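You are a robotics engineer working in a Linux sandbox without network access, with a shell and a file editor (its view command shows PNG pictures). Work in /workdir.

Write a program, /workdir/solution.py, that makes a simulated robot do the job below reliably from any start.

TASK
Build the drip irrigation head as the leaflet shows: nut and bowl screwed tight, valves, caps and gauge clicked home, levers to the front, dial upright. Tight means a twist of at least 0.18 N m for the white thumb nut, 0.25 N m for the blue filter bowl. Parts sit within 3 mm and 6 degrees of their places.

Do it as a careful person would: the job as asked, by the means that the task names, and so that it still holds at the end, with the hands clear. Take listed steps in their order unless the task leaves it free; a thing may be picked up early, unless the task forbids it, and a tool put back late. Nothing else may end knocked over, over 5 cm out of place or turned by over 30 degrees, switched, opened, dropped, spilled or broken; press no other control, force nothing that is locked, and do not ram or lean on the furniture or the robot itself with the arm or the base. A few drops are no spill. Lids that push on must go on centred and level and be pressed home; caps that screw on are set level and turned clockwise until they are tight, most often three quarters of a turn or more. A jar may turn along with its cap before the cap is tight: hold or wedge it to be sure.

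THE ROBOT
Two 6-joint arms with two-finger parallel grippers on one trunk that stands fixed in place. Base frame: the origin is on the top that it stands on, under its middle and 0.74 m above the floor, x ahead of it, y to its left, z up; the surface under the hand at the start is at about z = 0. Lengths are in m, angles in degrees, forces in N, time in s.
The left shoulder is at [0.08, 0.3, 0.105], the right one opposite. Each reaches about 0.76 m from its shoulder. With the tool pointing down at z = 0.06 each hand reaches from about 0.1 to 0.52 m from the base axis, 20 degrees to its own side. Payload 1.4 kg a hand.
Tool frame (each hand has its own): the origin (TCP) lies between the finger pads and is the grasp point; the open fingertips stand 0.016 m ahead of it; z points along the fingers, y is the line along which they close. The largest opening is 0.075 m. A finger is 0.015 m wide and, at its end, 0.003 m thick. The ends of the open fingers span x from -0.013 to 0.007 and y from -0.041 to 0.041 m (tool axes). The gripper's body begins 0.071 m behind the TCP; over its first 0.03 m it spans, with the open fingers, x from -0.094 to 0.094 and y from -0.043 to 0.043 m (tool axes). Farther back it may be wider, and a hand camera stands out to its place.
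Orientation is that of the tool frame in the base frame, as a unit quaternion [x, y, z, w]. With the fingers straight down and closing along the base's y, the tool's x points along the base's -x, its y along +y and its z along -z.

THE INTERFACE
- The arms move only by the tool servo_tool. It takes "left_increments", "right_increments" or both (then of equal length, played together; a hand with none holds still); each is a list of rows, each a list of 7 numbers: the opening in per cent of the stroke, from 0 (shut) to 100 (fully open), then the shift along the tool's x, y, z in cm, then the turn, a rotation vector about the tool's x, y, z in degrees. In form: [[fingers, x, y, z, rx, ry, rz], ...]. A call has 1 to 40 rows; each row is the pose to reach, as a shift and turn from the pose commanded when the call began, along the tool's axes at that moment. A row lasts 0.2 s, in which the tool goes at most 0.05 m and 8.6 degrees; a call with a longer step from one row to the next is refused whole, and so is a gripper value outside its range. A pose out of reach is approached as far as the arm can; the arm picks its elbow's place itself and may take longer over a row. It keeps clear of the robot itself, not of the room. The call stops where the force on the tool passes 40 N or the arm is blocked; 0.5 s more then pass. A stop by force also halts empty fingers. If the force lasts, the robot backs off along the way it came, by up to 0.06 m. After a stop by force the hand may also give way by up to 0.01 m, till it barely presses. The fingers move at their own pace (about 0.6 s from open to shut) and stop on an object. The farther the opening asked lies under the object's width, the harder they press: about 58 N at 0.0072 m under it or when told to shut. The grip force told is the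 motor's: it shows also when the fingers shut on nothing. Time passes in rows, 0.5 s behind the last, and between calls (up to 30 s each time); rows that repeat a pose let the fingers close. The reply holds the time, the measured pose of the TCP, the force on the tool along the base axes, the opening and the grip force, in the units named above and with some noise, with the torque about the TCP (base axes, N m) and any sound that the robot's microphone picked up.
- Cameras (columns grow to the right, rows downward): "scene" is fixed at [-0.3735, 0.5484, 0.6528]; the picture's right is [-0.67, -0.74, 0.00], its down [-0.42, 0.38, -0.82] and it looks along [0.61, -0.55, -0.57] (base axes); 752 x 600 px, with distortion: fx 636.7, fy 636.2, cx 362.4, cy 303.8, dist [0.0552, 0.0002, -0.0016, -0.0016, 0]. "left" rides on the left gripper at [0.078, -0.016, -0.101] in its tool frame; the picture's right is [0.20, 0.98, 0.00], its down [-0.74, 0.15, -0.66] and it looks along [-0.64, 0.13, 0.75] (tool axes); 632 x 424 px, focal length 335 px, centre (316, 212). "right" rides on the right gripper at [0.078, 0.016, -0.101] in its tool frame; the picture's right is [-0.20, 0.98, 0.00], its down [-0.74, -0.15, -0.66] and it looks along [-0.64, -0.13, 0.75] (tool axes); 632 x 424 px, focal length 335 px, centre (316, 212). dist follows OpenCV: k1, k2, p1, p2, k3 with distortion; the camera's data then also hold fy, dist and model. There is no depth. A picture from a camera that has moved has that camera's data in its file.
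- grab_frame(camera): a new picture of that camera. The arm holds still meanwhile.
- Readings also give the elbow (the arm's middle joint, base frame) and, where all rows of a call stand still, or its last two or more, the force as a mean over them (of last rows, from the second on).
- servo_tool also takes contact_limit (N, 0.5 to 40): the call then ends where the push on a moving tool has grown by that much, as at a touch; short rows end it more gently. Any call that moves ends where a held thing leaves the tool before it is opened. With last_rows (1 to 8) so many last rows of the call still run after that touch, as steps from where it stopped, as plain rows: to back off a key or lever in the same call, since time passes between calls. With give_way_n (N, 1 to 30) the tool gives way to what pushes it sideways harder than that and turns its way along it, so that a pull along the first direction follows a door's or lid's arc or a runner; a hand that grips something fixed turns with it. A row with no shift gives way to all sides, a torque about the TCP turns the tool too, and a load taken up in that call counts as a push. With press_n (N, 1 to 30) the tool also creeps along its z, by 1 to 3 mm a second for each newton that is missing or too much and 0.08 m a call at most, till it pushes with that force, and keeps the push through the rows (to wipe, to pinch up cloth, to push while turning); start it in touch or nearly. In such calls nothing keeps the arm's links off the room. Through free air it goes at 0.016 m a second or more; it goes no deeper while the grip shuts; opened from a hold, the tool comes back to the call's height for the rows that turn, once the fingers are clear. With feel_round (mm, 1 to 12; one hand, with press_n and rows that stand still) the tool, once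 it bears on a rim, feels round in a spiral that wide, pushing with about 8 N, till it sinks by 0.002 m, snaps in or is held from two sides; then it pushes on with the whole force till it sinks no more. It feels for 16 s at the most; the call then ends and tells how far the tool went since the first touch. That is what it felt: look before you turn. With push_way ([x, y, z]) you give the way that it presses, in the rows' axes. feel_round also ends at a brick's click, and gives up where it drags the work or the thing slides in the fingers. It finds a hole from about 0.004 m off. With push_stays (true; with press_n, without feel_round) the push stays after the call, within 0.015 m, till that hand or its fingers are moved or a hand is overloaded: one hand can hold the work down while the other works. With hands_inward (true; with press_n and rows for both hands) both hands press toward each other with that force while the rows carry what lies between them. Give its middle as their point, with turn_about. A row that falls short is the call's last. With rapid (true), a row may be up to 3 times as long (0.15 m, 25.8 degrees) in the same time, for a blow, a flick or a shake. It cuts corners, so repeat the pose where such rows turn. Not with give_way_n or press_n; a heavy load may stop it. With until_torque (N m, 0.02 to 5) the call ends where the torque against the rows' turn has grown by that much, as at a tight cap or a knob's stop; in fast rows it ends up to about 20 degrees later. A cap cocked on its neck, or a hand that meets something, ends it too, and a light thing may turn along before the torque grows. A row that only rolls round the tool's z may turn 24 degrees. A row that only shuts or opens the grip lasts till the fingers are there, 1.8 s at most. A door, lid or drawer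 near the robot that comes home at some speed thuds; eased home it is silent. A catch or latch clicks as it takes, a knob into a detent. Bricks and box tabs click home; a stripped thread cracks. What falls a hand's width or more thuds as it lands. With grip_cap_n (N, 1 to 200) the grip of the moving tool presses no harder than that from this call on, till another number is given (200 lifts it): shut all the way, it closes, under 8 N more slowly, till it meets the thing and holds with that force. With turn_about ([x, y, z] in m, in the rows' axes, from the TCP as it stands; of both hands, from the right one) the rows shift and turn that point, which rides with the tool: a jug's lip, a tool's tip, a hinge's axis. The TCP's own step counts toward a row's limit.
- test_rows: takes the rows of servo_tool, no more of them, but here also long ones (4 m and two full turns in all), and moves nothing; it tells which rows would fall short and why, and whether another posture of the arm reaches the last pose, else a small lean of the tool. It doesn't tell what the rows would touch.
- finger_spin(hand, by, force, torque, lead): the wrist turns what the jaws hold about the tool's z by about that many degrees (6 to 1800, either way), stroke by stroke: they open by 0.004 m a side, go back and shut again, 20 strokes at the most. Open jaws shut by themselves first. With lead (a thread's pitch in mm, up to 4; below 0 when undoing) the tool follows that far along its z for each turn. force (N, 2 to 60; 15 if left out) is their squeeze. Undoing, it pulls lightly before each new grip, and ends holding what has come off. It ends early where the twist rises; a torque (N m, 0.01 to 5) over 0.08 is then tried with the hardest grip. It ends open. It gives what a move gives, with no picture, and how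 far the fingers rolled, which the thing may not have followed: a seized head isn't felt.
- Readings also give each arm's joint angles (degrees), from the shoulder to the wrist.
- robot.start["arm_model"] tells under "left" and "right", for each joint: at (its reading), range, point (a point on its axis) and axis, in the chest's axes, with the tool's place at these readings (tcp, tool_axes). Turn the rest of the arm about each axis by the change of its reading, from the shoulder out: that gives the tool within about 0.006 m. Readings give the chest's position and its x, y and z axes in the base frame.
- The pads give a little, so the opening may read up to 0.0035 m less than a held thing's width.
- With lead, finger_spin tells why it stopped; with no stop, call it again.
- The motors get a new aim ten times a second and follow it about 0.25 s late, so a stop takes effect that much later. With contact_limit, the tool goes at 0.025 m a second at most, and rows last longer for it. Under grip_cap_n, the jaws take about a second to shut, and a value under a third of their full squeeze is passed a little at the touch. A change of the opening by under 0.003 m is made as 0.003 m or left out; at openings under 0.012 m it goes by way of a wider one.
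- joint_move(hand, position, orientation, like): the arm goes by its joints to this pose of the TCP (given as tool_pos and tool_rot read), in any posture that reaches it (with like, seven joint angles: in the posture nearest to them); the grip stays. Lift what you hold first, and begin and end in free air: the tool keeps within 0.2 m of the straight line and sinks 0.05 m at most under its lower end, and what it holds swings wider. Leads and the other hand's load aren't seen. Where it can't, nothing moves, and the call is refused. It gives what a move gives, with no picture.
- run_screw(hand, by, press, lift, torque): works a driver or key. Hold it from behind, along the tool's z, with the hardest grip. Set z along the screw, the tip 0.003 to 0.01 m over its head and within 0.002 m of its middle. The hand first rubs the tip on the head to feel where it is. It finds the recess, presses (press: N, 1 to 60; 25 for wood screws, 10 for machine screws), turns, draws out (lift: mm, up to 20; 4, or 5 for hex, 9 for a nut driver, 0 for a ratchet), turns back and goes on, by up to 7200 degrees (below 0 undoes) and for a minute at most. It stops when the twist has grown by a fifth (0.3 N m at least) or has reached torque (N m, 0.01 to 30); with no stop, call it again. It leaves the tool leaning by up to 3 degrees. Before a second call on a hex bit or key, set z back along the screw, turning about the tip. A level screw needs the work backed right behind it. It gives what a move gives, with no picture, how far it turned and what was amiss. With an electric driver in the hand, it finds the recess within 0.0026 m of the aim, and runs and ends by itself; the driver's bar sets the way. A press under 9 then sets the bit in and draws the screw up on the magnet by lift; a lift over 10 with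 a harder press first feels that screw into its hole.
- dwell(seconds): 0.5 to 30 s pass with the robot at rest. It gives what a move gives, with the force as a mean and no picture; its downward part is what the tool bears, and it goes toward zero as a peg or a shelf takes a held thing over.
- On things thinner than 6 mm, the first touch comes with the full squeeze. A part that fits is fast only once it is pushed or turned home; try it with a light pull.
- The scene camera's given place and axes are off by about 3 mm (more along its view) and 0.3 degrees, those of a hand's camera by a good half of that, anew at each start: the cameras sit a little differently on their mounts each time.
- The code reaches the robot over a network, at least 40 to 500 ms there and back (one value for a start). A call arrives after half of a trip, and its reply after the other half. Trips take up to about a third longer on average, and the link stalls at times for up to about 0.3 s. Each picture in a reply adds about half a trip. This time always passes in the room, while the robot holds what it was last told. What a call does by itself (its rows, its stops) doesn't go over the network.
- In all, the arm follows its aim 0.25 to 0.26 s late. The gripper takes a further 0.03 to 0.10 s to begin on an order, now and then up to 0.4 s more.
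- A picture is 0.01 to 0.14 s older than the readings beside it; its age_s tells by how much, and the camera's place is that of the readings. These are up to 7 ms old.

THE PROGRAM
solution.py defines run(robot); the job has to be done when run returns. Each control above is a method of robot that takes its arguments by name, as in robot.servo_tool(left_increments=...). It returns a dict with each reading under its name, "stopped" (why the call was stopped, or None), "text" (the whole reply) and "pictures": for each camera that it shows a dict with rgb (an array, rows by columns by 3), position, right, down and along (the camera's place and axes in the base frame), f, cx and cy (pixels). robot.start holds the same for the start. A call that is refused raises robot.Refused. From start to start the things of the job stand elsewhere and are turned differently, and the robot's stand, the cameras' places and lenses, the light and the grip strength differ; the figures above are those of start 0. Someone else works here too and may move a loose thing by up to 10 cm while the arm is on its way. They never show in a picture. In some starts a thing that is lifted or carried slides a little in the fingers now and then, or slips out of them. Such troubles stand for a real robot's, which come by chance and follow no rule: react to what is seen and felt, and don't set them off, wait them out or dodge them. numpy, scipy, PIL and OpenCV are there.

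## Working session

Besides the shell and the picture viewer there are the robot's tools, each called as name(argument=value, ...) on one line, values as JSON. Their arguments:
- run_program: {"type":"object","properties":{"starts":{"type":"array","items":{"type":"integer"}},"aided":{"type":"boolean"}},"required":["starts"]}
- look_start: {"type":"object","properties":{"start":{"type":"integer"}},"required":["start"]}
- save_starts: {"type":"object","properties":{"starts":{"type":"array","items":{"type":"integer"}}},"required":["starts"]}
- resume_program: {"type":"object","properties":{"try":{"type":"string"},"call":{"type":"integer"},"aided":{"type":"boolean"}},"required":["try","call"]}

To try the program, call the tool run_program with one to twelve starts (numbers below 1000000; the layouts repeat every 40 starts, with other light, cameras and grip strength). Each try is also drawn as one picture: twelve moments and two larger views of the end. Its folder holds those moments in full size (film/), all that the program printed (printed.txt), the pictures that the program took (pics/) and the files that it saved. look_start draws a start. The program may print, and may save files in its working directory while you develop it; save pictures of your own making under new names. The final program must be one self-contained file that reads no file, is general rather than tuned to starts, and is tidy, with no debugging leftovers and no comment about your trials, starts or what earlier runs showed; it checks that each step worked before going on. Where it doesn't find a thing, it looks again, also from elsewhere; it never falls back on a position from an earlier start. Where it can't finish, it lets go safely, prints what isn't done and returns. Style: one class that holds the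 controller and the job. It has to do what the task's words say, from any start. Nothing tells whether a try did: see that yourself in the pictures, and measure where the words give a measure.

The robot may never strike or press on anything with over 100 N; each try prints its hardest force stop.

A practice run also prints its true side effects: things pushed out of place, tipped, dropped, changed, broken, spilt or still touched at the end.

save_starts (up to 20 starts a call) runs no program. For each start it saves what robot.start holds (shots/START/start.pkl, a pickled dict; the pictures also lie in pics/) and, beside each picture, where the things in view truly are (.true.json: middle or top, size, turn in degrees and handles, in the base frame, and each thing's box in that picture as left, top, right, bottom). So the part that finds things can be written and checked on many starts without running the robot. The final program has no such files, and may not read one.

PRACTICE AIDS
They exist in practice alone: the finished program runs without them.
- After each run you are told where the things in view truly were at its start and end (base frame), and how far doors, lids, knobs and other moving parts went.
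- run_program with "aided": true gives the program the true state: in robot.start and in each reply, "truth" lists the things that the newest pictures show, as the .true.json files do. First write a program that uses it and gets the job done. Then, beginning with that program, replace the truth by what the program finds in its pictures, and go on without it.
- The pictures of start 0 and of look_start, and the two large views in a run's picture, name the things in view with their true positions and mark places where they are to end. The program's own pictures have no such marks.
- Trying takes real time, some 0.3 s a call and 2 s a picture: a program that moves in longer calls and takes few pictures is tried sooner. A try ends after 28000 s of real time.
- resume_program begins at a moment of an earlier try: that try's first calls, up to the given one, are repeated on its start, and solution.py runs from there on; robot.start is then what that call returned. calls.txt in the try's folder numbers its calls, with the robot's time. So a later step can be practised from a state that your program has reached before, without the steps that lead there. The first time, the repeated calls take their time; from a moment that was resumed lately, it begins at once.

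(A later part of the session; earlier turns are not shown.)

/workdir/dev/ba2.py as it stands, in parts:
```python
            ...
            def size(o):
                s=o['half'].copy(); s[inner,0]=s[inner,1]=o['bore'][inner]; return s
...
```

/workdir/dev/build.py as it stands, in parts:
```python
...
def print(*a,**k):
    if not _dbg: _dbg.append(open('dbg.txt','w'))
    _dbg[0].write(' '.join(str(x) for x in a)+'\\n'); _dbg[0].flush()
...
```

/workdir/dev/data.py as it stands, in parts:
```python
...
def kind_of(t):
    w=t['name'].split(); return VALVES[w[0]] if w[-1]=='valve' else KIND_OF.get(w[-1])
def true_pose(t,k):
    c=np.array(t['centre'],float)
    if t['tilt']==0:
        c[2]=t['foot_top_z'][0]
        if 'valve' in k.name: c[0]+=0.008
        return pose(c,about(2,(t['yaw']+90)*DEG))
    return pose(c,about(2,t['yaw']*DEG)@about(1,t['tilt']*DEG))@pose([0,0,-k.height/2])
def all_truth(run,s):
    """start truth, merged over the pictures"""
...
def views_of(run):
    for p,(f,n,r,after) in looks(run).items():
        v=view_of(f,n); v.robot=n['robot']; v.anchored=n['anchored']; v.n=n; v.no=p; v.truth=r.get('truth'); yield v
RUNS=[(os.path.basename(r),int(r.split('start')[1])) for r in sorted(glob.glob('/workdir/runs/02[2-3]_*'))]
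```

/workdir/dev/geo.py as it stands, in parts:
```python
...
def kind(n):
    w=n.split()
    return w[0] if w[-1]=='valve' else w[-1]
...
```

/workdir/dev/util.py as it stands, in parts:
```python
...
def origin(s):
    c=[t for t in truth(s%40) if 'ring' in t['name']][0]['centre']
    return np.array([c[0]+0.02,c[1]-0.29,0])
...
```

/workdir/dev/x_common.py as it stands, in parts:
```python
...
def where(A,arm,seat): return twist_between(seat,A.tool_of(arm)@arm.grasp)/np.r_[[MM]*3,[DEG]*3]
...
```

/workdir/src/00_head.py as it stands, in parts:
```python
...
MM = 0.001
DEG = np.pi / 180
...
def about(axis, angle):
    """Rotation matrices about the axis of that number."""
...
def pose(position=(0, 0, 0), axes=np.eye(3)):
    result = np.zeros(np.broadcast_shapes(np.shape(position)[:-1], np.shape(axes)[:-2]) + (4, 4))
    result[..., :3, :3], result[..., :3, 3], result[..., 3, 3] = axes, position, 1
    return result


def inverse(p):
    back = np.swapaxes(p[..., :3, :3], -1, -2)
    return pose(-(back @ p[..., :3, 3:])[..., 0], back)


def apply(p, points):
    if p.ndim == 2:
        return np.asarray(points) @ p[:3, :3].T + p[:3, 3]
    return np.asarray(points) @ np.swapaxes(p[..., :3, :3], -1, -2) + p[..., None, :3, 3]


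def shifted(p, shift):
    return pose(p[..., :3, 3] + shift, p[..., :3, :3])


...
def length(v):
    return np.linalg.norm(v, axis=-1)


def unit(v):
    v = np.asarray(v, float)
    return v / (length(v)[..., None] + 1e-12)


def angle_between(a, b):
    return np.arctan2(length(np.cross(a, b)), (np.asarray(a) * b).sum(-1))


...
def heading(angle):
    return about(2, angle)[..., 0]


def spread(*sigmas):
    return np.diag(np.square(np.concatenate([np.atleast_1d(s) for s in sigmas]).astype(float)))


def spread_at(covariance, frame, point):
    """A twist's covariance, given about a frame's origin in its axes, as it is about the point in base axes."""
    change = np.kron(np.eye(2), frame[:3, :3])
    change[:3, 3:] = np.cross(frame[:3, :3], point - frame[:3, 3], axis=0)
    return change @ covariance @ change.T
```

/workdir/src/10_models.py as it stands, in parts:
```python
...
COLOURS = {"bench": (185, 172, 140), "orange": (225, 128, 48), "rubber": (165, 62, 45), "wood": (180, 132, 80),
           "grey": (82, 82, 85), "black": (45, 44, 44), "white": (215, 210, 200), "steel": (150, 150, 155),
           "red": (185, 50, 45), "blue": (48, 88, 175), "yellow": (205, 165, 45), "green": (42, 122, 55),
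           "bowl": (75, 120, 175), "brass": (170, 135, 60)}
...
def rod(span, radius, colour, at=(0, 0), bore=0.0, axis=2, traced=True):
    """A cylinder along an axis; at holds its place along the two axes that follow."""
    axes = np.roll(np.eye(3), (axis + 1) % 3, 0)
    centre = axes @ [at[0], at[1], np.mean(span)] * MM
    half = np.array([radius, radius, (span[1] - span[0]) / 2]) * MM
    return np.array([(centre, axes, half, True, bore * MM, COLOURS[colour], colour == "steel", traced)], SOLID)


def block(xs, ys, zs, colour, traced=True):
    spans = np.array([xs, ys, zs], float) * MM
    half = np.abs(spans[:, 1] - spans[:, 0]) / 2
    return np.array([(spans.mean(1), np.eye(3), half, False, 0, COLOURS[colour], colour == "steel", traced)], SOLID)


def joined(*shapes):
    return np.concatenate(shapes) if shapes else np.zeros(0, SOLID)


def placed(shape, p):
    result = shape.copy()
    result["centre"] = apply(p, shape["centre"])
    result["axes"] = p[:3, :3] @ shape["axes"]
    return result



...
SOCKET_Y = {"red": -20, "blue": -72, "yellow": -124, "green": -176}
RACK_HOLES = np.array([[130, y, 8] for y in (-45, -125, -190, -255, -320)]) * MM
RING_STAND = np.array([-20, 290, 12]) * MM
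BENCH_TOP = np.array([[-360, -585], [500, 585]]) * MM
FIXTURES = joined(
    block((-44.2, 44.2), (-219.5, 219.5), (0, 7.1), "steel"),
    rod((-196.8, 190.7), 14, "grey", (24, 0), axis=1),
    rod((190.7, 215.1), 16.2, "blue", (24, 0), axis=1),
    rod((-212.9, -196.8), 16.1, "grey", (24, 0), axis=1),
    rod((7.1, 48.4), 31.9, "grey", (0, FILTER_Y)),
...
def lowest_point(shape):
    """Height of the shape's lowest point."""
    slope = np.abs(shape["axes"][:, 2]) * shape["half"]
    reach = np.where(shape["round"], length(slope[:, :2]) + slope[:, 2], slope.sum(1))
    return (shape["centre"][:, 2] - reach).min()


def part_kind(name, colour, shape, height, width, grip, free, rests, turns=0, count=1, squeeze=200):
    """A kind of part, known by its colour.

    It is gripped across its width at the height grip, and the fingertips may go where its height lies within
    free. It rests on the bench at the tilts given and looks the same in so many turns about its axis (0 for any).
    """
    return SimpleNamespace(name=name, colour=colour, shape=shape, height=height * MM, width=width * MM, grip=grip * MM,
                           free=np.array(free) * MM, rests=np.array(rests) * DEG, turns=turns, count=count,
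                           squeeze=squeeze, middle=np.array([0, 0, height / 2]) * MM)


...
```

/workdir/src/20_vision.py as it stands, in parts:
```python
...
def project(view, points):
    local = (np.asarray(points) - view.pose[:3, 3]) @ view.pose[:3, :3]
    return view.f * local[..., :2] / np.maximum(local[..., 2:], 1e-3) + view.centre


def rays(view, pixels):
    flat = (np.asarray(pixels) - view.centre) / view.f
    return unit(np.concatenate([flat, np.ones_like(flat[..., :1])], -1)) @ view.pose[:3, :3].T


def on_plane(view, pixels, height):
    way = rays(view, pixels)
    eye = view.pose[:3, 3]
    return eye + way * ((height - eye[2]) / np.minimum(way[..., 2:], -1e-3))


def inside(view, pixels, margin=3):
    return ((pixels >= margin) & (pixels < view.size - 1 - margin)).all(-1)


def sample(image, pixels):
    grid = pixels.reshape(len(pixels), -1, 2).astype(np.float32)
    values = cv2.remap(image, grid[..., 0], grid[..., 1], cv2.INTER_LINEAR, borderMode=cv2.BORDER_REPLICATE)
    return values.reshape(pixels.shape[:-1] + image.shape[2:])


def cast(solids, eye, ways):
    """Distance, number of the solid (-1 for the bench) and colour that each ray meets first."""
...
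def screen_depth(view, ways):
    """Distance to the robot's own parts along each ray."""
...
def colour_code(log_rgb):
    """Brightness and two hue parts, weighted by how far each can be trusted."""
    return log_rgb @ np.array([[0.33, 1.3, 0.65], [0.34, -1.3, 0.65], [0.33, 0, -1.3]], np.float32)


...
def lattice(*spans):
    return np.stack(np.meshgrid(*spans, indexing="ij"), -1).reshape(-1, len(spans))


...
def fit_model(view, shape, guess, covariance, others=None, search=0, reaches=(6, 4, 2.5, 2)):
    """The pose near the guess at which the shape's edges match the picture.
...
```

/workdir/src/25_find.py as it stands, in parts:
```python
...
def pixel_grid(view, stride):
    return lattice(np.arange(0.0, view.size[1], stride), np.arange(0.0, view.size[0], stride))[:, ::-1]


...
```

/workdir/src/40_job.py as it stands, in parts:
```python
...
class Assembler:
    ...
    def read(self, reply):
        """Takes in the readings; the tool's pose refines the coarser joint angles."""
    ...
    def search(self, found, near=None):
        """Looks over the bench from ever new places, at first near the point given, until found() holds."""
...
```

```bash
cd /workdir; python3 - <<'E'
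s=open('src/10_models.py').read()
a=s.index('def part_kind'); b=s.index('MAST = ')
s=s[:a]+'''def part_kind(name, colour, shape, height, width, grip, free, rests, turns=0, count=1, squeeze=200, rolls=(0,)):
    """A kind of part, known by its colour.

    It is gripped across its width at the height grip, and the fingertips may go where its height lies within
    free. It rests on the bench at the tilts given and looks the same in so many turns about its axis (0 for any).
    """
    resting = []
    for tilt in rests:
        for roll in rolls if tilt % 180 else (0,):
            p = pose(axes=about(1, tilt * DEG) @ about(2, roll * DEG)) @ pose([0, 0, -height / 2 * MM])
            resting.append(shifted(p, -lowest_point(placed(shape, p)) * Z))
    return SimpleNamespace(name=name, colour=colour, shape=shape, height=height * MM, width=width * MM, grip=grip * MM,
                           free=np.array(free) * MM, rests=resting, turns=turns, count=count,
                           squeeze=squeeze, middle=np.array([0, 0, height / 2]) * MM)


def valve_kind(colour):
    shape = joined(rod((0, 14.2), 6.1, "black"), rod((14.2, 39.4), 11.1, "black"), rod((39.4, 54.9), 11.2, colour),
                   rod((54.9, 66.3), 5.6, "black"), rod((-17.1, -5), 7.5, colour, (0, 26.3), axis=0),
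                   block((-26.1, -17.1), (-2.1, 2.1), (16.3, 37.8), colour))
    return part_kind(colour + " valve", colour, shape, 68, 23, 47, (39, 90), (90, 0), turns=1, rolls=(-100, 0, 100))


RING = part_kind("ring", "rubber", rod((0, 5.5), 29.4, "rubber", bore=24.9), 6, 4.5, 4, (-3, 6), (0,))
PACK = part_kind("pack", "orange", rod((0, 13.2), 20.8, "orange", bore=8.4), 14, 42, 8, (0, 14), (0, 90),
                 count=4, squeeze=20)
NUT = part_kind("nut", "white", rod((0, 14), 18, "white", bore=3.9), 15, 36, 8, (0, 15), (0, 90), squeeze=35)
CAP = part_kind("cap", "white", joined(rod((0, 11), 11.4, "white", bore=6.5), rod((11, 16.5), 11.4, "white")),
                18, 23, 9, (0, 18), (0, 90, 180))
BOWL = part_kind("bowl", "bowl", joined(rod((0, 22.3), 29.2, "black", bore=25), rod((22.3, 94.6), 28.2, "bowl"),
                                        rod((94.6, 97.1), 28.2, "black"), rod((97.1, 109.4), 6.7, "black")),
                 111, 57, 66, (0, 111), (0, 90.7))
GAUGE = part_kind("gauge", "black", joined(rod((0, 13.2), 6.2, "brass"), rod((13.2, 27.2), 9, "brass"),
                                           rod((27.2, 43.4), 23.6, "black"), rod((43.4, 43.8), 21.7, "white")),
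                  44, 48, 35, (14, 44), (0, 57, 90, 180), turns=1)
HEAD = part_kind("head", "black", joined(rod((0, 13), 12.6, "black", bore=6.5), rod((13, 20.8), 12.6, "black"),
                                         *[rod((20.8, 31), 1.7, "black", (x, y)) for x in (-5.5, 5.5) for y in (-5.5, 5.5)]),
                 32, 26, 11, (0, 32), (0, 90, 180), turns=4, count=4)
VALVES = {colour: valve_kind(colour) for colour in SOCKET_Y}
KINDS = (BOWL, *VALVES.values(), RING, PACK, GAUGE, HEAD, NUT, CAP)

'''+s[b:]
open('src/10_models.py','w').write(s)
E
cat > src/26_parts.py <<'E'


# How things look against the bench: their range of brightness, two hue parts, and the spread of these.
TINTS = np.array([[-0.55, 0.1, 0, 0, 0.07], [0.16, 1, -0.05, -0.16, 0.07], [-3, -0.6, -0.07, -0.21, 0.11],
                  [-1.4, -0.05, 0.23, 0.35, 0.09], [-2, -0.25, 1.0, 0.45, 0.22], [-1.5, -0.15, 0.63, 1.05, 0.15],
                  [-1.7, 0, 0.2, 1.1, 0.25], [-2, -0.25, -0.88, 0, 0.24], [-1.8, -0.2, -0.52, -0.98, 0.28]], np.float32)
PLAIN, WHITE, DARK = range(3)


def misfits(tint):
    """How unlike each of the tints a colour code is."""
    low, high, first, second, width = TINTS.T.reshape((5, -1) + (1,) * (tint.ndim - 1))
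    beyond = np.maximum(low - tint[..., 0], 0) + np.maximum(tint[..., 0] - high, 0)
    return (beyond / 0.06) ** 2 + ((tint[..., 1] - first) ** 2 + (tint[..., 2] - second) ** 2) / width ** 2


def tint_of(colour):
    return misfits(colour_code(np.log((np.asarray(colour) + 12.0) / np.add(COLOURS["bench"], 12)))).argmin(0)


def enlarged(view, values, stride):
    small = values.reshape(tuple(-(-view.size[::-1] // stride)) + values.shape[1:]).astype(np.float32)
    return cv2.warpAffine(small, np.eye(2, 3) * stride, tuple(view.size), borderMode=cv2.BORDER_REPLICATE)


def grown(mask, radius):
    return cv2.dilate(np.uint8(mask), cv2.getStructuringElement(cv2.MORPH_ELLIPSE, (2 * radius + 1,) * 2)) > 0


def weigh_colours(view, bench, known, unknown):
    """Notes, for each tint and pixel, how much better it explains the picture than the bench and the known solids.

    The looks of the unknown solids, and of all beyond the bench, say nothing.
    """
    eye, ways = view.pose[:3, 3], rays(view, pixel_grid(view, 3))
    solids = joined(known, unknown)
    depth, which, colour = cast(solids, eye, ways)
    spots = apply(inverse(bench), eye + depth[:, None] * ways)[:, :2]
    strange = (which >= len(known)) | ((spots < BENCH_TOP[0]) | (spots > BENCH_TOP[1])).any(1) | (depth > 0.75)
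    hand = grown(enlarged(view, np.isfinite(screen_depth(view, ways)), 3) > 0.2, 2)
    strange = grown(enlarged(view, strange, 3) > 0.2, 4)
    code = colour_code(np.log(view.image + 12))
    bare = (enlarged(view, which < 0, 3) > 0.9) & ~strange & ~hand
    typical = np.median(code[bare], 0) if bare.sum() > 500 else np.float32([5.0, 0.14, 0.32])
    bare &= (np.abs(code - typical - [-0.16, 0, 0]) < [0.36, 0.1, 0.13]).all(-1)
    sums = cv2.blur(np.float32(np.dstack([code - typical, np.ones(bare.shape)]) * bare[..., None]), (61, 61))
    sums = cv2.blur(sums, (61, 61))
    view.tint = code - typical - sums[..., :3] / (sums[..., 3:] + 0.02)
    view.misfits = np.minimum(misfits(view.tint), 9)
    tints = np.where(which < 0, PLAIN, tint_of(colour))
    shiny = (which >= 0) & solids["shiny"][which]
    explained = np.where(strange, np.float32(4), np.float32(9))
    for tint, misfit in enumerate(view.misfits):
        shown = grown(enlarged(view, (tints == tint) | shiny & (tint <= WHITE), 3) > 0.2, 2)
        explained = np.where(shown & ~strange, np.minimum(explained, misfit), explained)
    view.gains = np.clip((explained - view.misfits) / 5, -1, 1) * ~hand
    view.unexplained = ~strange


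def silhouette(view, shape, others, count=26):
    """Pixels at which the shape shows, with their tints, the area of each and the share that is not hidden."""
    eye, middle = view.pose[:3, 3], shape["centre"].mean(0)
    radius = (length(shape["centre"] - middle) + length(shape["half"][:, 1:])).max()
    corners = project(view, middle + radius * np.vstack([view.pose[:3, :3].T, -view.pose[:3, :3].T]))
    low, high = corners.min(0), corners.max(0)
    pixels = lattice(*np.linspace(low - 0.08 * (high - low), high + 0.08 * (high - low), count).T)
    ways = rays(view, pixels)
    depth, which, colour = cast(shape, eye, ways)
    pixels, ways, depth, colour = (values[which >= 0] for values in (pixels, ways, depth, colour))
    open_ = inside(view, pixels, 0) & np.isinf(screen_depth(view, ways))
    shown = open_ & (cast(others, eye, ways)[0] > depth - 0.002)
    tints = tint_of(colour)
    return SimpleNamespace(pixels=pixels[shown], tints=tints[shown], area=np.prod(1.16 * (high - low) / (count - 1)),
                           share=shown.sum() / max(len(shown), 1), whole=open_.sum() / max(len(shown), 1))


def gain_of(view, outline, shifts=np.zeros((1, 2))):
    """The area, in pixels, that a silhouette explains at each of the shifts."""
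    counted = outline.tints != PLAIN
    x, y = np.moveaxis(np.rint(outline.pixels[counted, None] + shifts).astype(int), -1, 0)
    within = (x >= 0) & (y >= 0) & (x < view.size[0]) & (y < view.size[1])
    return (view.gains[outline.tints[counted, None], y * within, x * within] * within).sum(0) * outline.area


def resting_doubt(kind, p, reach):
    """How a part that rests at that pose may lie otherwise, as the covariance of a twist about its foot."""
    upright = abs(p[2, 2]) > 0.95
    spin = 0.01 if kind.turns == 0 or kind is GAUGE else 15
    doubt = spread([reach, reach, 0.6 * MM], np.array([0.3, 0.3, 0.01] if upright else [1.5, 1.5, 10]) * DEG)
    doubt[3:, 3:] += np.outer(p[:3, 2], p[:3, 2]) * (spin * DEG) ** 2
    if p[2, 3] > 0.004 and upright and p[2, 2] > 0:
        doubt[3:5, 3:5] += np.eye(2) * (2.5 * DEG) ** 2
    return spread_at(doubt, pose(apply(p, kind.middle)), p[:3, 3])


def judge(view, kind, guess, others, reach=4 * MM, search=0):
    """Fits a resting part near the guess, and tells how well its edges and its colours bear that out."""
    fit = fit_model(view, kind.shape, guess, resting_doubt(kind, guess, reach), others, search, (4, 2.5, 2))
    fit.kind, fit.outline = kind, silhouette(view, placed(kind.shape, fit.pose), others, 40)
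    fit.gain = gain_of(view, fit.outline)[0]
    fit.cover = fit.gain / (fit.outline.area * max((fit.outline.tints != PLAIN).sum(), 1))
    fit.merit = fit.gain * (0.25 + fit.score)
    fit.quality = fit.score * fit.outline.share ** 3 / length(fit.pose[:3, 3] - view.pose[:3, 3])
    return fit


def guesses_at(view, kind, pixel, size, stations, others):
    """The likeliest poses of a part that shows at that pixel: at its stations, or resting on the bench."""
    trials = []
    scale = view.f / length(on_plane(view, pixel, 0.015) - view.pose[:3, 3])
    reach = 0.3 * max(kind.height, kind.width) * scale + 0.25 * size
    shifts = lattice(*[np.linspace(-reach, reach, 15)] * 2)
    spins = np.arange(0, 360 / kind.turns, 20) * DEG if kind.turns and kind is not GAUGE else np.zeros(1)
    for rest in kind.rests:
        height = apply(rest, kind.middle)[2]
        found = []
        for yaw in spins if abs(rest[2, 2]) > 0.95 else np.arange(0, 360, 20) * DEG:
            p = pose(on_plane(view, pixel, height) * [1, 1, 0], about(2, yaw)) @ rest
            gains = gain_of(view, silhouette(view, placed(kind.shape, p), others[:0], 20), shifts)
            best = on_plane(view, pixel + shifts[gains.argmax()], height)
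            found.append((gains.max(), pose(best * [1, 1, 0], about(2, yaw)) @ rest))
        trials += sorted(found, key=lambda trial: -trial[0])[:1 if abs(rest[2, 2]) > 0.95 else 3]
    for station in stations:
        if length(project(view, apply(station, kind.middle)) - pixel) < kind.height * scale + size:
            found = [station @ pose(axes=about(2, yaw)) for yaw in spins]
            gains = [gain_of(view, silhouette(view, placed(kind.shape, p), others), shifts / reach * 3).max() for p in found]
            trials.append((1.15 * max(gains), found[np.argmax(gains)]))
    return trials


def mark_explained(view, shape):
    """Takes the pixels that a part shows at out of the further search."""
    outline = silhouette(view, shape, shape[:0], 60)
    mask = np.zeros(view.unexplained.shape, np.uint8)
    for x, y in np.rint(outline.pixels).astype(int):
        cv2.circle(mask, (x, y), 2 + int(np.sqrt(outline.area)), 1, -1)
    view.unexplained &= mask == 0
    view.gains[:, mask > 0] = np.minimum(view.gains[:, mask > 0], 0)


def find_parts(view, kinds, stations, others, wanted=lambda point: True):
    """Fits of the parts that explain the patches of colour which are still unexplained."""
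    found = []
    for tint in dict.fromkeys(tint_of(COLOURS[kind.colour]) for kind in kinds):
        rivals = [kind for kind in kinds if tint_of(COLOURS[kind.colour]) == tint]
        tried = np.zeros(view.unexplained.shape, bool)
        for _ in range(14):
            patches = np.uint8((view.gains[tint] > 0.6) & (view.misfits[tint] < 4) & view.unexplained & ~tried)
            patches = cv2.morphologyEx(patches, cv2.MORPH_OPEN, np.ones((2, 2)))
            _, labels, stats, centres = cv2.connectedComponentsWithStats(patches)
            spots = on_plane(view, centres, 0.015)
            areas = stats[:, 4] * (length(spots - view.pose[:3, 3]) / view.f) ** 2
            areas *= [number > 0 and area > 6e-5 and wanted(spot) for number, (area, spot) in enumerate(zip(areas, spots))]
            if not areas.any():
                break
            best = areas.argmax()
            trials = [(gain, kind, p) for kind in rivals
                      for gain, p in guesses_at(view, kind, centres[best], stats[best, 2:4].max(), stations(kind), others)]
            trials.sort(key=lambda trial: -trial[0])
            fits = [judge(view, kind, p, others) for gain, kind, p in trials[:6] if gain > 0.75 * trials[0][0] > 0]
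            fit = max(fits, key=lambda fit: fit.merit, default=None)
            if fit is not None: view.tried.append((fit, fits))  # dev
            if fit is not None and fit.score > 0.35 and fit.cover > 0.45 and fit.outline.share > 0.4:
                found.append(fit)
                mark_explained(view, placed(fit.kind.shape, fit.pose))
                others = joined(others, placed(fit.kind.shape, fit.pose))
            else:
                tried |= labels == best
    return found
E
cat > dev/det.py <<'E'
from data import *
import time
def stations_for(bench):
    def stations(kind):
        if kind is RING: return [bench@pose(RING_STAND)]
        if kind is GAUGE or 'valve' in kind.name: return [bench@pose(h) for h in RACK_HOLES]
        return []
    return stations
def detect(v):
    b=v.n['bench']; v.tried=[]; known=placed(FIXTURES,b); unk=joined(v.robot,v.n['leaflet'])
    weigh_colours(v,b,known,unk)
    return find_parts(v,KINDS,stations_for(b),joined(known,unk))
def tilt(p): return np.degrees(np.arccos(np.clip(p[2,2],-1,1)))
if __name__=='__main__':
    tot=dict(ok=0,miss=0,false=0,pose=0); errs=[]; t0=time.time(); nv=0
    for run,s in RUNS:
        if sys.argv[1:] and not any(run.endswith('start'+a) for a in sys.argv[1:]): continue
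        T=all_truth(run,s)
        for v in list(views_of(run))[4:]:
            if v.n['arm']=='right' and len(errs)>=0 and v.no<30: continue
            nv+=1; b=v.n['bench']; M=b@pose(-origin(s)); F=detect(v); used=set()
            P=[M@true_pose(t,kind_of(t)) for t in T]
            for f in F:
                c=apply(f.pose,f.kind.middle); d=[length(c-apply(p,kind_of(t).middle))+(kind_of(t) is not f.kind) for t,p in zip(T,P)]; i=int(np.argmin(d))
                desc='%s:%d %s px %s score %.2f cover %.2f share %.2f dist %.2f tilt %.0f'%(run,v.no,f.kind.name,project(v,c).round(),f.score,f.cover,f.outline.share,length(c-v.pose[:3,3]),tilt(f.pose))
                if d[i]>0.02: tot['false']+=1; print('FALSE',desc); continue
                used.add(i); ang=np.degrees(angle_between(f.pose[:3,2],P[i][:3,2]))
                if abs(tilt(f.pose)-T[i]['tilt'])>15: tot['pose']+=1; print('POSE',desc,'true',T[i]['tilt'])
                else: tot['ok']+=1; errs.append((f.kind.name,T[i]['tilt'],d[i]/MM,ang,f.score,f.cover,f.quality))
            for i,(t,p) in enumerate(zip(T,P)):
                k=kind_of(t); o=silhouette(v,placed(k.shape,p),joined(placed(FIXTURES,b),v.robot,v.n['leaflet']))
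                dist=length(p[:3,3]-v.pose[:3,3])
                if i not in used and o.share>0.7 and o.whole>0.9 and dist<0.5:
                    near=[(f.kind.name,round(f.score,2),round(f.cover,2),round(f.outline.share,2)) for f,_ in v.tried if length(f.pose[:3,3]-p[:3,3])<0.04]
                    tot['miss']+=1; print('MISS',run,v.no,k.name,project(v,apply(p,k.middle)).round(),'dist %.2f'%dist,near)
    print(tot,'%.1f s a view'%((time.time()-t0)/nv))
    for key in sorted({(e[0].split()[-1],round(e[1],-1)) for e in errs}):
        E=np.array([e[2:] for e in errs if (e[0].split()[-1],round(e[1],-1))==key]); print(key,len(E),'pos',np.percentile(E[:,0],[50,95]).round(1),'axis',np.percentile(E[:,1],[50,95]).round(0),'score',np.percentile(E[:,2],[5,50]).round(2),'cover',np.percentile(E[:,3],[5,50]).round(2))
E
cd dev; time OMP_NUM_THREADS=1 python3 det.py 15 27
```

```text
FALSE 022_start15:30 head px [177.  64.] score 0.37 cover 0.50 share 0.57 dist 0.41 tilt 0
FALSE 022_start15:33 gauge px [441. 170.] score 0.41 cover 0.69 share 0.44 dist 0.33 tilt 90
FALSE 022_start15:40 head px [158.  -1.] score 0.62 cover 0.87 share 0.53 dist 0.38 tilt 90
POSE 022_start15:60 head px [308. 264.] score 0.76 cover 0.73 share 1.00 dist 0.47 tilt 89 true 0
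POSE 022_start15:60 head px [252. 260.] score 0.69 cover 0.76 share 1.00 dist 0.50 tilt 90 true 0
POSE 022_start15:62 head px [199. 123.] score 0.43 cover 0.67 share 1.00 dist 0.39 tilt 0 true 90
FALSE 022_start27:35 gauge px [500. 208.] score 0.50 cover 0.61 share 0.40 dist 0.49 tilt 91
POSE 022_start27:37 head px [ 96. 110.] score 0.66 cover 0.73 share 1.00 dist 0.36 tilt 180 true 0
{'ok': 98, 'miss': 0, 'false': 4, 'pose': 4} 0.8 s a view
('bowl', 90) 7 pos [1.7 2.6] axis [1. 1.] score [0.66 0.76] cover [0.7  0.89]
('cap', 0) 6 pos [0.8 1.6] axis [0. 0.] score [0.73 0.84] cover [0.52 0.89]
('gauge', 0) 2 pos [0.1 0.1] axis [0. 0.] score [0.86 0.88] cover [0.73 0.75]
('gauge', 60) 3 pos [0.8 1.1] axis [72. 73.] score [0.56 0.6 ] cover [0.85 0.88]
('head', 0) 15 pos [0.4 0.6] axis [0. 0.] score [0.74 0.79] cover [0.76 0.9 ]
('head', 90) 6 pos [2.3 6.1] axis [149. 180.] score [0.4  0.65] cover [0.75 0.89]
('nut', 0) 7 pos [0.7 1.2] axis [0. 0.] score [0.76 0.83] cover [0.7  0.87]
('pack', 0) 27 pos [1.  2.9] axis [0. 0.] score [0.85 0.94] cover [0.64 0.86]
('ring', 0) 4 pos [0.5 0.8] axis [1. 1.] score [0.64 0.66] cover [0.93 0.94]
('valve', 0) 18 pos [0.4 2.7] axis [0. 1.] score [0.64 0.78] cover [0.6  0.73]
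('valve', 90) 3 pos [7.5 7.6] axis [81. 82.] score [0.59 0.59] cover [0.87 0.94]
real	0m23.185s
user	0m23.034s
sys	0m0.464s
```

```bash
cd /workdir/dev; cat > detpic.py <<'E'
"""detpic.py out size kindword[:tiltmin] starts... crops of detections"""
from det import *
out,size,word=sys.argv[1],int(sys.argv[2]),sys.argv[3]; ims=[]
for run,s in RUNS:
    if not any(run.endswith('start'+a) for a in sys.argv[4:]): continue
    for v in list(views_of(run))[4:]:
        if v.n['arm']=='right' and v.no<30: continue
        for f in detect(v):
            if not any(w in f.kind.name and (w=='head' and tilt(f.pose)>20 or w=='gauge' or tilt(f.pose)>20) for w in word.split(',')): continue
            c=project(v,apply(f.pose,f.kind.middle)); h=0.8*max(f.kind.height,f.kind.width)*v.f/length(f.pose[:3,3]-v.pose[:3,3]); sc=size/(2*h)
            Mx=np.array([[sc,0,size/2-sc*c[0]],[0,sc,size/2-sc*c[1]]]); im=cv2.warpAffine((255*(v.image/255)**0.7).astype(np.uint8)[:,:,::-1],Mx,(size,size),flags=cv2.INTER_CUBIC)
            for p in project(v,f.edges.points): cv2.circle(im,tuple((Mx@np.r_[p,1]).astype(int)),1,(0,255,0),-1)
            cv2.putText(im,'%d:%d %.2f %.2f'%(s,v.no,f.score,f.cover),(1,10),0,0.36,(0,0,255),1); cv2.putText(im,'t%.0f s%.1f q%.1f'%(tilt(f.pose),f.outline.share,f.quality),(1,size-3),0,0.36,(0,0,255),1); ims.append(im)
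cols=12
while len(ims)%cols: ims.append(0*ims[0])
cv2.imwrite(out,np.vstack([np.hstack(ims[k:k+cols]) for k in range(0,len(ims),cols)]))
E
(OMP_NUM_THREADS=1 python3 det.py 10 19 4 39 | cut -c1-170) & OMP_NUM_THREADS=1 python3 detpic.py /tmp/a.png 110 gauge,valve,head 15 27 10 19 4 39; wait
```

```text
FALSE 022_start10:41 head px [406.  -5.] score 0.74 cover 0.54 share 0.45 dist 0.34 tilt 90
FALSE 022_start10:64 gauge px [389. 237.] score 0.39 cover 0.80 share 0.44 dist 0.43 tilt 180
POSE 022_start19:30 head px [429. 116.] score 0.59 cover 0.84 share 0.93 dist 0.31 tilt 180 true 0
POSE 022_start19:42 head px [567. 165.] score 0.68 cover 0.79 share 1.00 dist 0.45 tilt 180 true 0
MISS 022_start19 42 head [418. 144.] dist 0.42 [('head', 0.67, np.float64(0.16), np.float64(1.0))]
POSE 022_start19:52 head px [356. 152.] score 0.84 cover 0.64 share 1.00 dist 0.35 tilt 180 true 0
MISS 022_start19 54 blue valve [572. 182.] dist 0.34 [('blue valve', 0.59, np.float64(0.37), np.float64(1.0))]
MISS 022_start19 62 bowl [408.  84.] dist 0.37 [('gauge', 0.09, np.float64(0.67), np.float64(1.0))]
POSE 022_start39:40 head px [334. 297.] score 0.66 cover 0.83 share 1.00 dist 0.36 tilt 180 true 0
{'ok': 202, 'miss': 3, 'false': 2, 'pose': 4} 0.7 s a view
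('bowl', 0) 3 pos [0.5 1.3] axis [0. 0.] score [0.66 0.8 ] cover [0.7 0.8]
('bowl', 90) 14 pos [2.2 5.6] axis [1. 2.] score [0.64 0.75] cover [0.73 0.9 ]
('cap', 0) 13 pos [0.4 0.9] axis [0. 0.] score [0.67 0.82] cover [0.71 0.89]
('gauge', 0) 3 pos [0.7 0.8] axis [0. 1.] score [0.62 0.63] cover [0.79 0.81]
('gauge', 60) 3 pos [0.7 0.8] axis [18. 18.] score [0.52 0.56] cover [0.78 0.88]
('gauge', 90) 3 pos [1.  1.1] axis [90. 90.] score [0.63 0.74] cover [0.74 0.86]
('gauge', 180) 2 pos [1.3 1.4] axis [0. 0.] score [0.67 0.7 ] cover [0.75 0.79]
('head', 0) 28 pos [0.5 1.5] axis [0. 0.] score [0.62 0.78] cover [0.66 0.83]
('head', 90) 10 pos [0.9 2.1] axis [179. 180.] score [0.54 0.74] cover [0.6  0.89]
('nut', 0) 15 pos [0.6 3.2] axis [0. 0.] score [0.76 0.83] cover [0.66 0.87]
('pack', 0) 51 pos [0.6 2.8] axis [0. 0.] score [0.81 0.92] cover [0.76 0.87]
('ring', 0) 13 pos [0.4 4.6] axis [1. 4.] score [0.51 0.62] cover [0.81 0.89]
('valve', 0) 42 pos [0.4 8.9] axis [0. 2.] score [0.55 0.73] cover [0.52 0.7 ]
('valve', 90) 2 pos [7.8 8. ] axis [91. 91.] score [0.77 0.79] cover [0.69 0.76]
```

View /tmp/a.png

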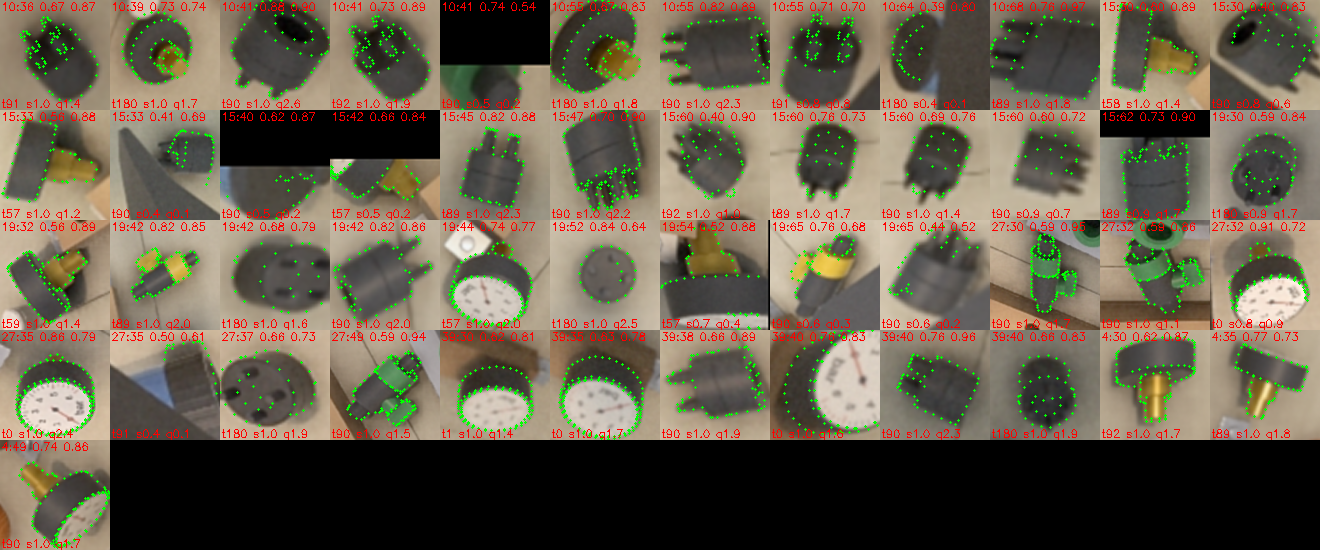

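```bash
cd /workdir/dev; cat > t.py <<'E'
from det import *
ims=[]
for no,tint in ((42,2),(54,2),(62,8)):
    v=[v for v in views_of('022_start19') if v.no==no][0]; b=v.n['bench']; weigh_colours(v,b,placed(FIXTURES,b),joined(v.robot,v.n['leaflet']))
    g=np.dstack([v.gains[tint]*100+128]*3); g[~v.unexplained,0]=255
    ims.append(cv2.resize(np.vstack([v.image[:,:,::-1],g]).clip(0,255).astype(np.uint8),None,fx=0.6,fy=0.6,interpolation=cv2.INTER_AREA))
cv2.imwrite('/tmp/a.png',np.hstack(ims))
E
OMP_NUM_THREADS=1 python3 t.py
```

```text
(no output)
```

View /tmp/a.png

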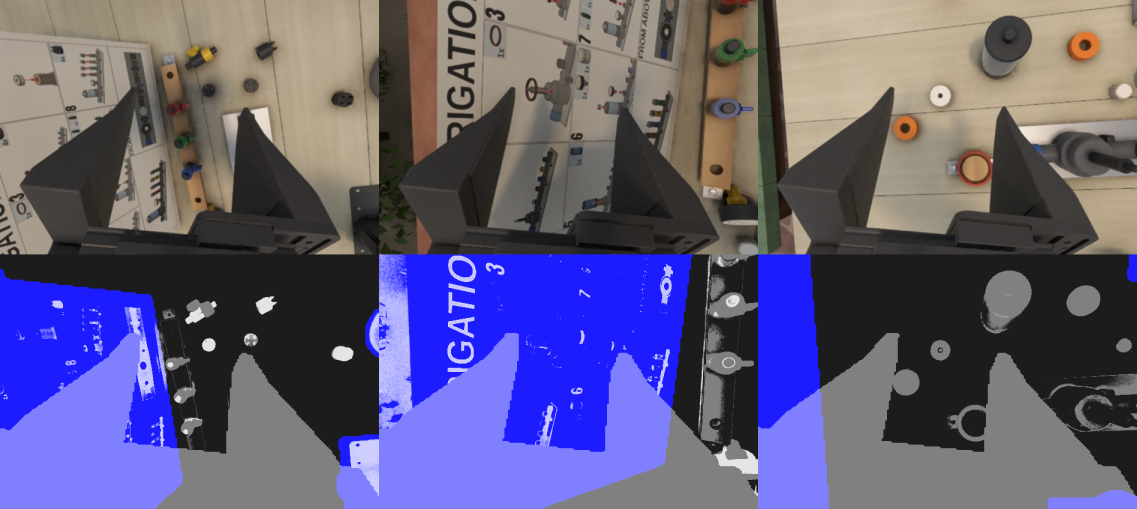

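```bash
cd /workdir/dev; cat > t.py <<'E'
from det import *
def hollow(v,k,p):
    facing=unit(v.pose[:3,3]-apply(p,k.middle))@p[:3,2]; z=(0.0208 if k is HEAD else 0.0165) if facing>0 else 0
    a=heading(np.arange(12)*30*DEG); c,r=(np.median(sample(v.tint[...,0],project(v,apply(p,a*rad+z*Z)))) for rad in (0.003,0.0098))
    return facing,r-c
for run,s in RUNS:
    T=all_truth(run,s); out=[]
    for v in list(views_of(run))[4:]:
        if v.n['arm']=='right' and v.no<30: continue
        M=v.n['bench']@pose(-origin(s))
        for f in detect(v):
            if f.kind in (HEAD,CAP) and f.outline.share>0.9 and f.score>0.6 and tilt(f.pose)<100: out.append((f.kind.name,round(tilt(f.pose),-1),*np.round(hollow(v,f.kind,f.pose),2)))
    print(s,'closed',[(o[0][0],o[1].item(),o[2].item(),round(o[3].item(),2)) for o in out if o[2]>0 and abs(o[3])>0.12],sum(o[2]>0 for o in out),'OPEN',[(o[2].item(),round(o[3].item(),2)) for o in out if o[2]<0])
E
OMP_NUM_THREADS=1 python3 t.py
```

```text
10 closed [('h', 90.0, 0.66, 0.14)] 10 OPEN [(-0.64, 0.92), (-0.3, 0.91)]
15 closed [('h', 90.0, 0.19, 0.14)] 8 OPEN [(-0.77, 0.03), (-0.81, -0.01)]
19 closed [] 6 OPEN [(-0.21, 0.62)]
27 closed [] 12 OPEN []
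39 closed [] 8 OPEN [(-0.2, 0.46)]
4 closed [] 13 OPEN []
```

```bash
cd /workdir; ls runs | tr '\n' ' '; grep -h -E "PLAN|hover|down|push|TRUTH|load|released" runs/019_start1/dbg.txt | cut -c1-210 | head -60
```

```text
003_start0 004_start0 005_start0 005_start1 006_start0 006_start22 007_start0 008_start10 008_start19 009_start0 009_start1 010_start0 011_start13 012_start1 013_start1 013_start13 014_start1 014_start13 015_start1 016_start0 016_start2 016_start3 016_start5 017_start0 017_start2 017_start3 017_start5 018_start0 018_start1 018_start13 018_start5 018_start9 019_start13 019_start23 020_start21 021_start10 021_start15 021_start19 021_start27 021_start39 021_start4 022_start10 022_start15 022_start19 022_start27 022_start39 022_start4 grep: runs/019_start1/dbg.txt: No such file or directory
```

```bash
cd /workdir; grep -h -E "PLAN|hover|down|push|TRUTH|load|released|at grasp" runs/018_start1/dbg.txt | cut -c1-190 | head -60
```

```text
PLAN gauge cost 1.9 right az 45.0 tilt 10.0
  at grasp ['0.6'] [-0.36 -0.41 -2.84 -0.25 -0.03 -0.12]
  load gauge score 0.64 n 233 surprise 1.5 [-0.11 -0.08  1.28 -0.96  1.08  0.76]
  load gauge score 0.61 n 234 surprise 0.5 [-0.87  0.05  0.56 -0.14 -0.69  0.1 ]
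  hover ['2.1', '1.8', '1.5', '1.5', '0.5', '1.2', '0.9', '0.5', '0.3'] [ 0.25 -0.12 12.24 -0.43 -0.58 -0.28]
  down -0.004 [ 1.44  0.92 11.06  0.41 -0.72  0.1 ] [3.2 6.5 2. ] [([0.27, 0.079, 0.077], -97.0, 1, [0.055, 0.1])] 
  down -0.01 [ 1.17  0.86  1.05  0.26 -0.51 -0.19] [-0.7  0.3  0.6] [([0.27, 0.08, 0.068], -97.0, 1, [0.046, 0.091])] 
  load gauge score 0.62 n 229 surprise 0.1 [-0.15 -0.    0.21 -0.   -0.15  0.  ]
  push 5 [ 1.1   1.    0.38  0.29 -0.61 -0.12] [0.1 0.7 4.6] [([0.27, 0.08, 0.067], -97.0, 1, [0.045, 0.09])]  {}
  push 10 [ 0.73  1.02 -0.66  0.29 -0.54 -0.11] [ 1.   3.4 13.7] [([0.27, 0.08, 0.067], -97.0, 1, [0.045, 0.089])]  {}
  push 15 [ 0.39  0.78 -2.32  0.19 -0.41 -0.08] [ 1.  -0.1 14.7] [([0.27, 0.08, 0.066], -97.0, 1, [0.044, 0.089])] heard: snap {'heard': 'snap'}
  released  
TRUTH [([0.27, 0.08, 0.066], -97.0, 0, [0.044, 0.088])]
PLAN green valve cost 0.6 right az 45.0 tilt 0.0
  at grasp ['8.0', '1.6', '0.3'] [-1.08 -1.83  0.77 -0.15  0.29  0.01]
  load green valve score 0.51 n 161 surprise 1.4 [-0.91 -0.92  1.74  0.43  0.3   0.56]
  load green valve score 0.50 n 159 surprise 0.3 [-0.07 -0.15  0.42  0.01  0.18  0.11]
  hover ['0.4', '1.0', '0.6', '0.3'] [-0.29 -0.1  16.92 -0.12  0.02 -0.03]
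  down -0.004 [-1.64 -0.62 11.54 -0.19  0.27  0.04] [0.4 1.6 6. ] [([0.259, -0.147, 0.092], -89.0, 1, [0.058, 0.126])] 
  down -0.01 [-1.67 -0.64 11.17 -0.19  0.28  0.03] [0.9 1.  9.2] [([0.259, -0.147, 0.092], -89.0, 1, [0.058, 0.126])] 
  load green valve score 0.49 n 153 surprise 0.3 [ 0.3   0.17 -0.05 -0.24  0.29  0.19]
  push 5 [-2.22 -0.31 11.41 -0.05  0.72  0.  ] [ 1.7  2.8 15.3] [([0.259, -0.147, 0.092], -89.0, 1, [0.058, 0.126])]  {}
  push 10 [-2.42 -0.29 10.71  0.05  0.73  0.21] [-0.3  0.5 19.2] [([0.259, -0.148, 0.092], -89.0, 1, [0.058, 0.126])]  {}
  push 15 [-2.6  -0.24 10.52  0.04  0.77  0.23] [ 0.9  1.8 24.1] [([0.259, -0.148, 0.092], -89.0, 1, [0.058, 0.126])]  {}
  push 20 [-4.08 -1.23  8.33 -0.23  1.14  0.24] [ 0.1  0.5 27. ] [([0.259, -0.148, 0.092], -89.0, 1, [0.058, 0.126])]  {}
  push 25 [-4.57 -1.19  6.59 -0.43  1.38  0.32] [ 1.2  1.  30.8] [([0.259, -0.148, 0.092], -89.0, 1, [0.058, 0.126])]  {}
  push 30 [-4.64 -1.19  5.94 -0.39  1.45  0.29] [ 0.9  1.2 35.2] [([0.259, -0.148, 0.092], -89.0, 1, [0.058, 0.126])]  {}
  push 35 [-4.67 -1.06  5.42 -0.4   1.49  0.3 ] [-0.1 -0.4 38.6] [([0.259, -0.148, 0.092], -89.0, 1, [0.058, 0.126])]  {}
  released  
TRUTH [([0.268, -0.138, 0.09], -68.0, 21, [0.05, 0.129])]
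PLAN head cost 1.8 right az 75.0 tilt 0.0
  at grasp ['1.6', '0.9'] [ 1.39  0.61  0.07 -0.2  -0.04 -0.26]
  load head score 0.47 n 125 surprise 1.5 [ 0.55 -0.06 -1.5  -0.15 -3.77  0.09]
  load head score 0.40 n 132 surprise 1.1 [-0.29 -0.21 -0.08  0.8  -2.98  0.39]
  hover ['2.0', '2.0', '0.5', '1.1', '0.8', '0.6', '0.4', '1.0'] [ 0.58  0.8  15.39  2.54 -1.9   0.79]
  down -0.004 [ 1.07  1.39 15.26  0.87 -0.96  0.21] [-1.7 -2.7  2.2] [([0.272, -0.143, 0.129], -92.0, 5, [0.111, 0.146])] 
  down -0.01 [ 3.67  2.54 13.56  0.92 -1.75  0.13] [ 1.6  2.1 11.7] [([0.274, -0.142, 0.128], -92.0, 5, [0.11, 0.145])] 
  load head score 0.42 n 128 surprise 2.3 [ 0.36 -0.17 -1.63  1.48 -3.97 -1.5 ]
  push 5 [ 4.92  2.85 14.53  4.61 -4.32  1.53] [ 1.9  3.2 16.6] [([0.275, -0.142, 0.127], -92.0, 5, [0.11, 0.144])]  {}
  push 10 [  3.01   5.39 -13.63   3.45  -1.68   1.39] [0.3 0.8 0.8] [([0.274, -0.138, 0.098], -92.0, 2, [0.081, 0.115])]  {}
  push 15 [  6.26  13.03 -19.15   5.17  -1.89   1.23] [-0.8  0.9  1.1] [([0.276, -0.131, 0.093], -92.0, 2, [0.076, 0.109])]  {}
  push 20 [  4.66  13.94 -27.2    4.97  -0.84   1.08] [ 0.1 -0.6  0.9] [([0.275, -0.129, 0.085], -92.0, 3, [0.068, 0.101])]  {}
  push 25 [  8.03  19.09 -35.96   5.77  -1.1    1.05] [-0.2  0.1  1.1] [([0.278, -0.125, 0.076], -92.0, 3, [0.059, 0.093])]  {}
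  push 30 [  7.31  19.79 -38.01   5.91  -0.94   1.07] [0.6 1.  7.3] [([0.278, -0.125, 0.074], -93.0, 3, [0.057, 0.091])]  {}
  push 35 [  7.58  19.79 -38.67   5.95  -0.86   1.  ] [-1.6 -0.7 11. ] [([0.278, -0.125, 0.074], -93.0, 3, [0.057, 0.091])]  {}
  released  
TRUTH []
```

```bash
cd /workdir; grep -h -E "^(\(|open|away|gap|above)" runs/018_start0/dbg.txt runs/018_start5/dbg.txt | cut -c1-170
```

```text
gap 0.004
above [ 2.67  0.36 39.38 -0.35  7.8   0.15] gap 0.004 [ 0.8 -0.1  1.7] [([0.274, 0.164, 0.093], -135.0, 8, [0.084, 0.101])] 
(0.068, 0.003, 8) [ 2.44 -0.3  19.15  0.03  8.47 -0.2 ] gap 0.004 [-0.7 -0.5  1.3] [([0.273, 0.165, 0.072], -135.0, 9, [0.063, 0.082])] 
(0.066, -0.003, 7) [ 0.25  0.81 17.82 -0.12  7.03  0.48] gap 0.004 [ 5.4 -0.5  3.3] [([0.27, 0.166, 0.071], -134.0, 8, [0.063, 0.08])] 
(0.064, -0.004, 0) [ 0.16  0.34 18.12 -0.51 -0.7   0.35] gap 0.004 [5.8 2.4 4.2] [([0.27, 0.166, 0.071], -135.0, 0, [0.068, 0.074])] 
(0.064, 0, 0) [-0.45  0.8  18.04 -0.34 -0.1  -0.35] gap 0.004 [-5.4  5.4  0.7] [([0.27, 0.166, 0.071], -135.0, 1, [0.068, 0.075])] 
open [-0.27  2.27 19.54 -0.37  0.65 -0.77] gap 0.0126 [0.3 4.  0.1] [([0.27, 0.165, 0.071], -135.0, 1, [0.068, 0.075])] 
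away [-1.04  1.09 57.09 -0.56  1.51 -0.65] gap 0.013 [ 1.  -0.8 -2. ] [([0.27, 0.162, 0.067], -138.0, 22, [0.049, 0.085])] 
gap 0.0036
above [ 3.13  2.73 39.63 -5.64  5.45  0.18] gap 0.0036 [ 1.3 -0.2  1.9] [([0.273, 0.118, 0.092], -77.0, 8, [0.083, 0.101])] 
(0.068, 0.003, 8) [ 0.11  1.86 19.63 -5.79  5.8  -0.25] gap 0.0036 [ 2.9 -1.1  0.9] [([0.271, 0.117, 0.072], -76.0, 10, [0.062, 0.082])] 
(0.066, -0.003, 7) [-0.98  0.89 19.77 -4.81  4.73  0.07] gap 0.0036 [4.2 0.6 4. ] [([0.27, 0.116, 0.072], -76.0, 8, [0.063, 0.081])] 
(0.064, -0.004, 0) [-1.36 -0.43 19.8   0.18 -0.47 -0.19] gap 0.0036 [4.2 0.2 5. ] [([0.269, 0.115, 0.072], -77.0, 2, [0.068, 0.076])] 
(0.064, 0, 0) [-1.61 -0.58 19.8   0.02 -0.15 -0.22] gap 0.0036 [-0.4  0.3  7.4] [([0.269, 0.115, 0.072], -77.0, 2, [0.068, 0.076])] 
open [-5.4   2.55 20.   -1.62  0.42 -0.09] gap 0.0133 [-0.6  1.1  1.1] [([0.269, 0.115, 0.053], -75.0, 0, [0.05, 0.056])] 
away [-7.16  4.28 58.04 -1.33  0.97 -0.05] gap 0.0137 [-0.1 -0.1 -1.8] [([0.269, 0.115, 0.053], -75.0, 0, [0.05, 0.056])] 
```

```bash
cd /workdir
cd dev; cat > t.py <<'E'
from det import *
ims=[]
def dial(v,p,n=90):
    g=lattice(*[np.linspace(-0.022,0.022,n)]*2); return sample(v.image,project(v,apply(p,np.c_[g,np.full(len(g),0.0438)]))).reshape(n,n,3)
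for run,s in RUNS:
    T=[t for t in all_truth(run,s) if 'gauge' in t['name']][0]
    for v in list(views_of(run))[4:]:
        if v.n['arm']=='right' and v.no<30: continue
        for f in detect(v):
            if f.kind is GAUGE and tilt(f.pose)<10 and T['tilt']==0:
                p=pose(f.pose[:3,3],about(2,(T['yaw']+90)*DEG)); im=dial(v,p,180)[:,:,::-1].clip(0,255).astype(np.uint8).copy(); cv2.putText(im,'%d:%d'%(s,v.no),(2,12),0,0.4,(0,255,0)); ims.append(im)
cv2.imwrite('/tmp/a.png',np.hstack(ims))
E
OMP_NUM_THREADS=1 python3 t.py
```

```text
(no output)
```

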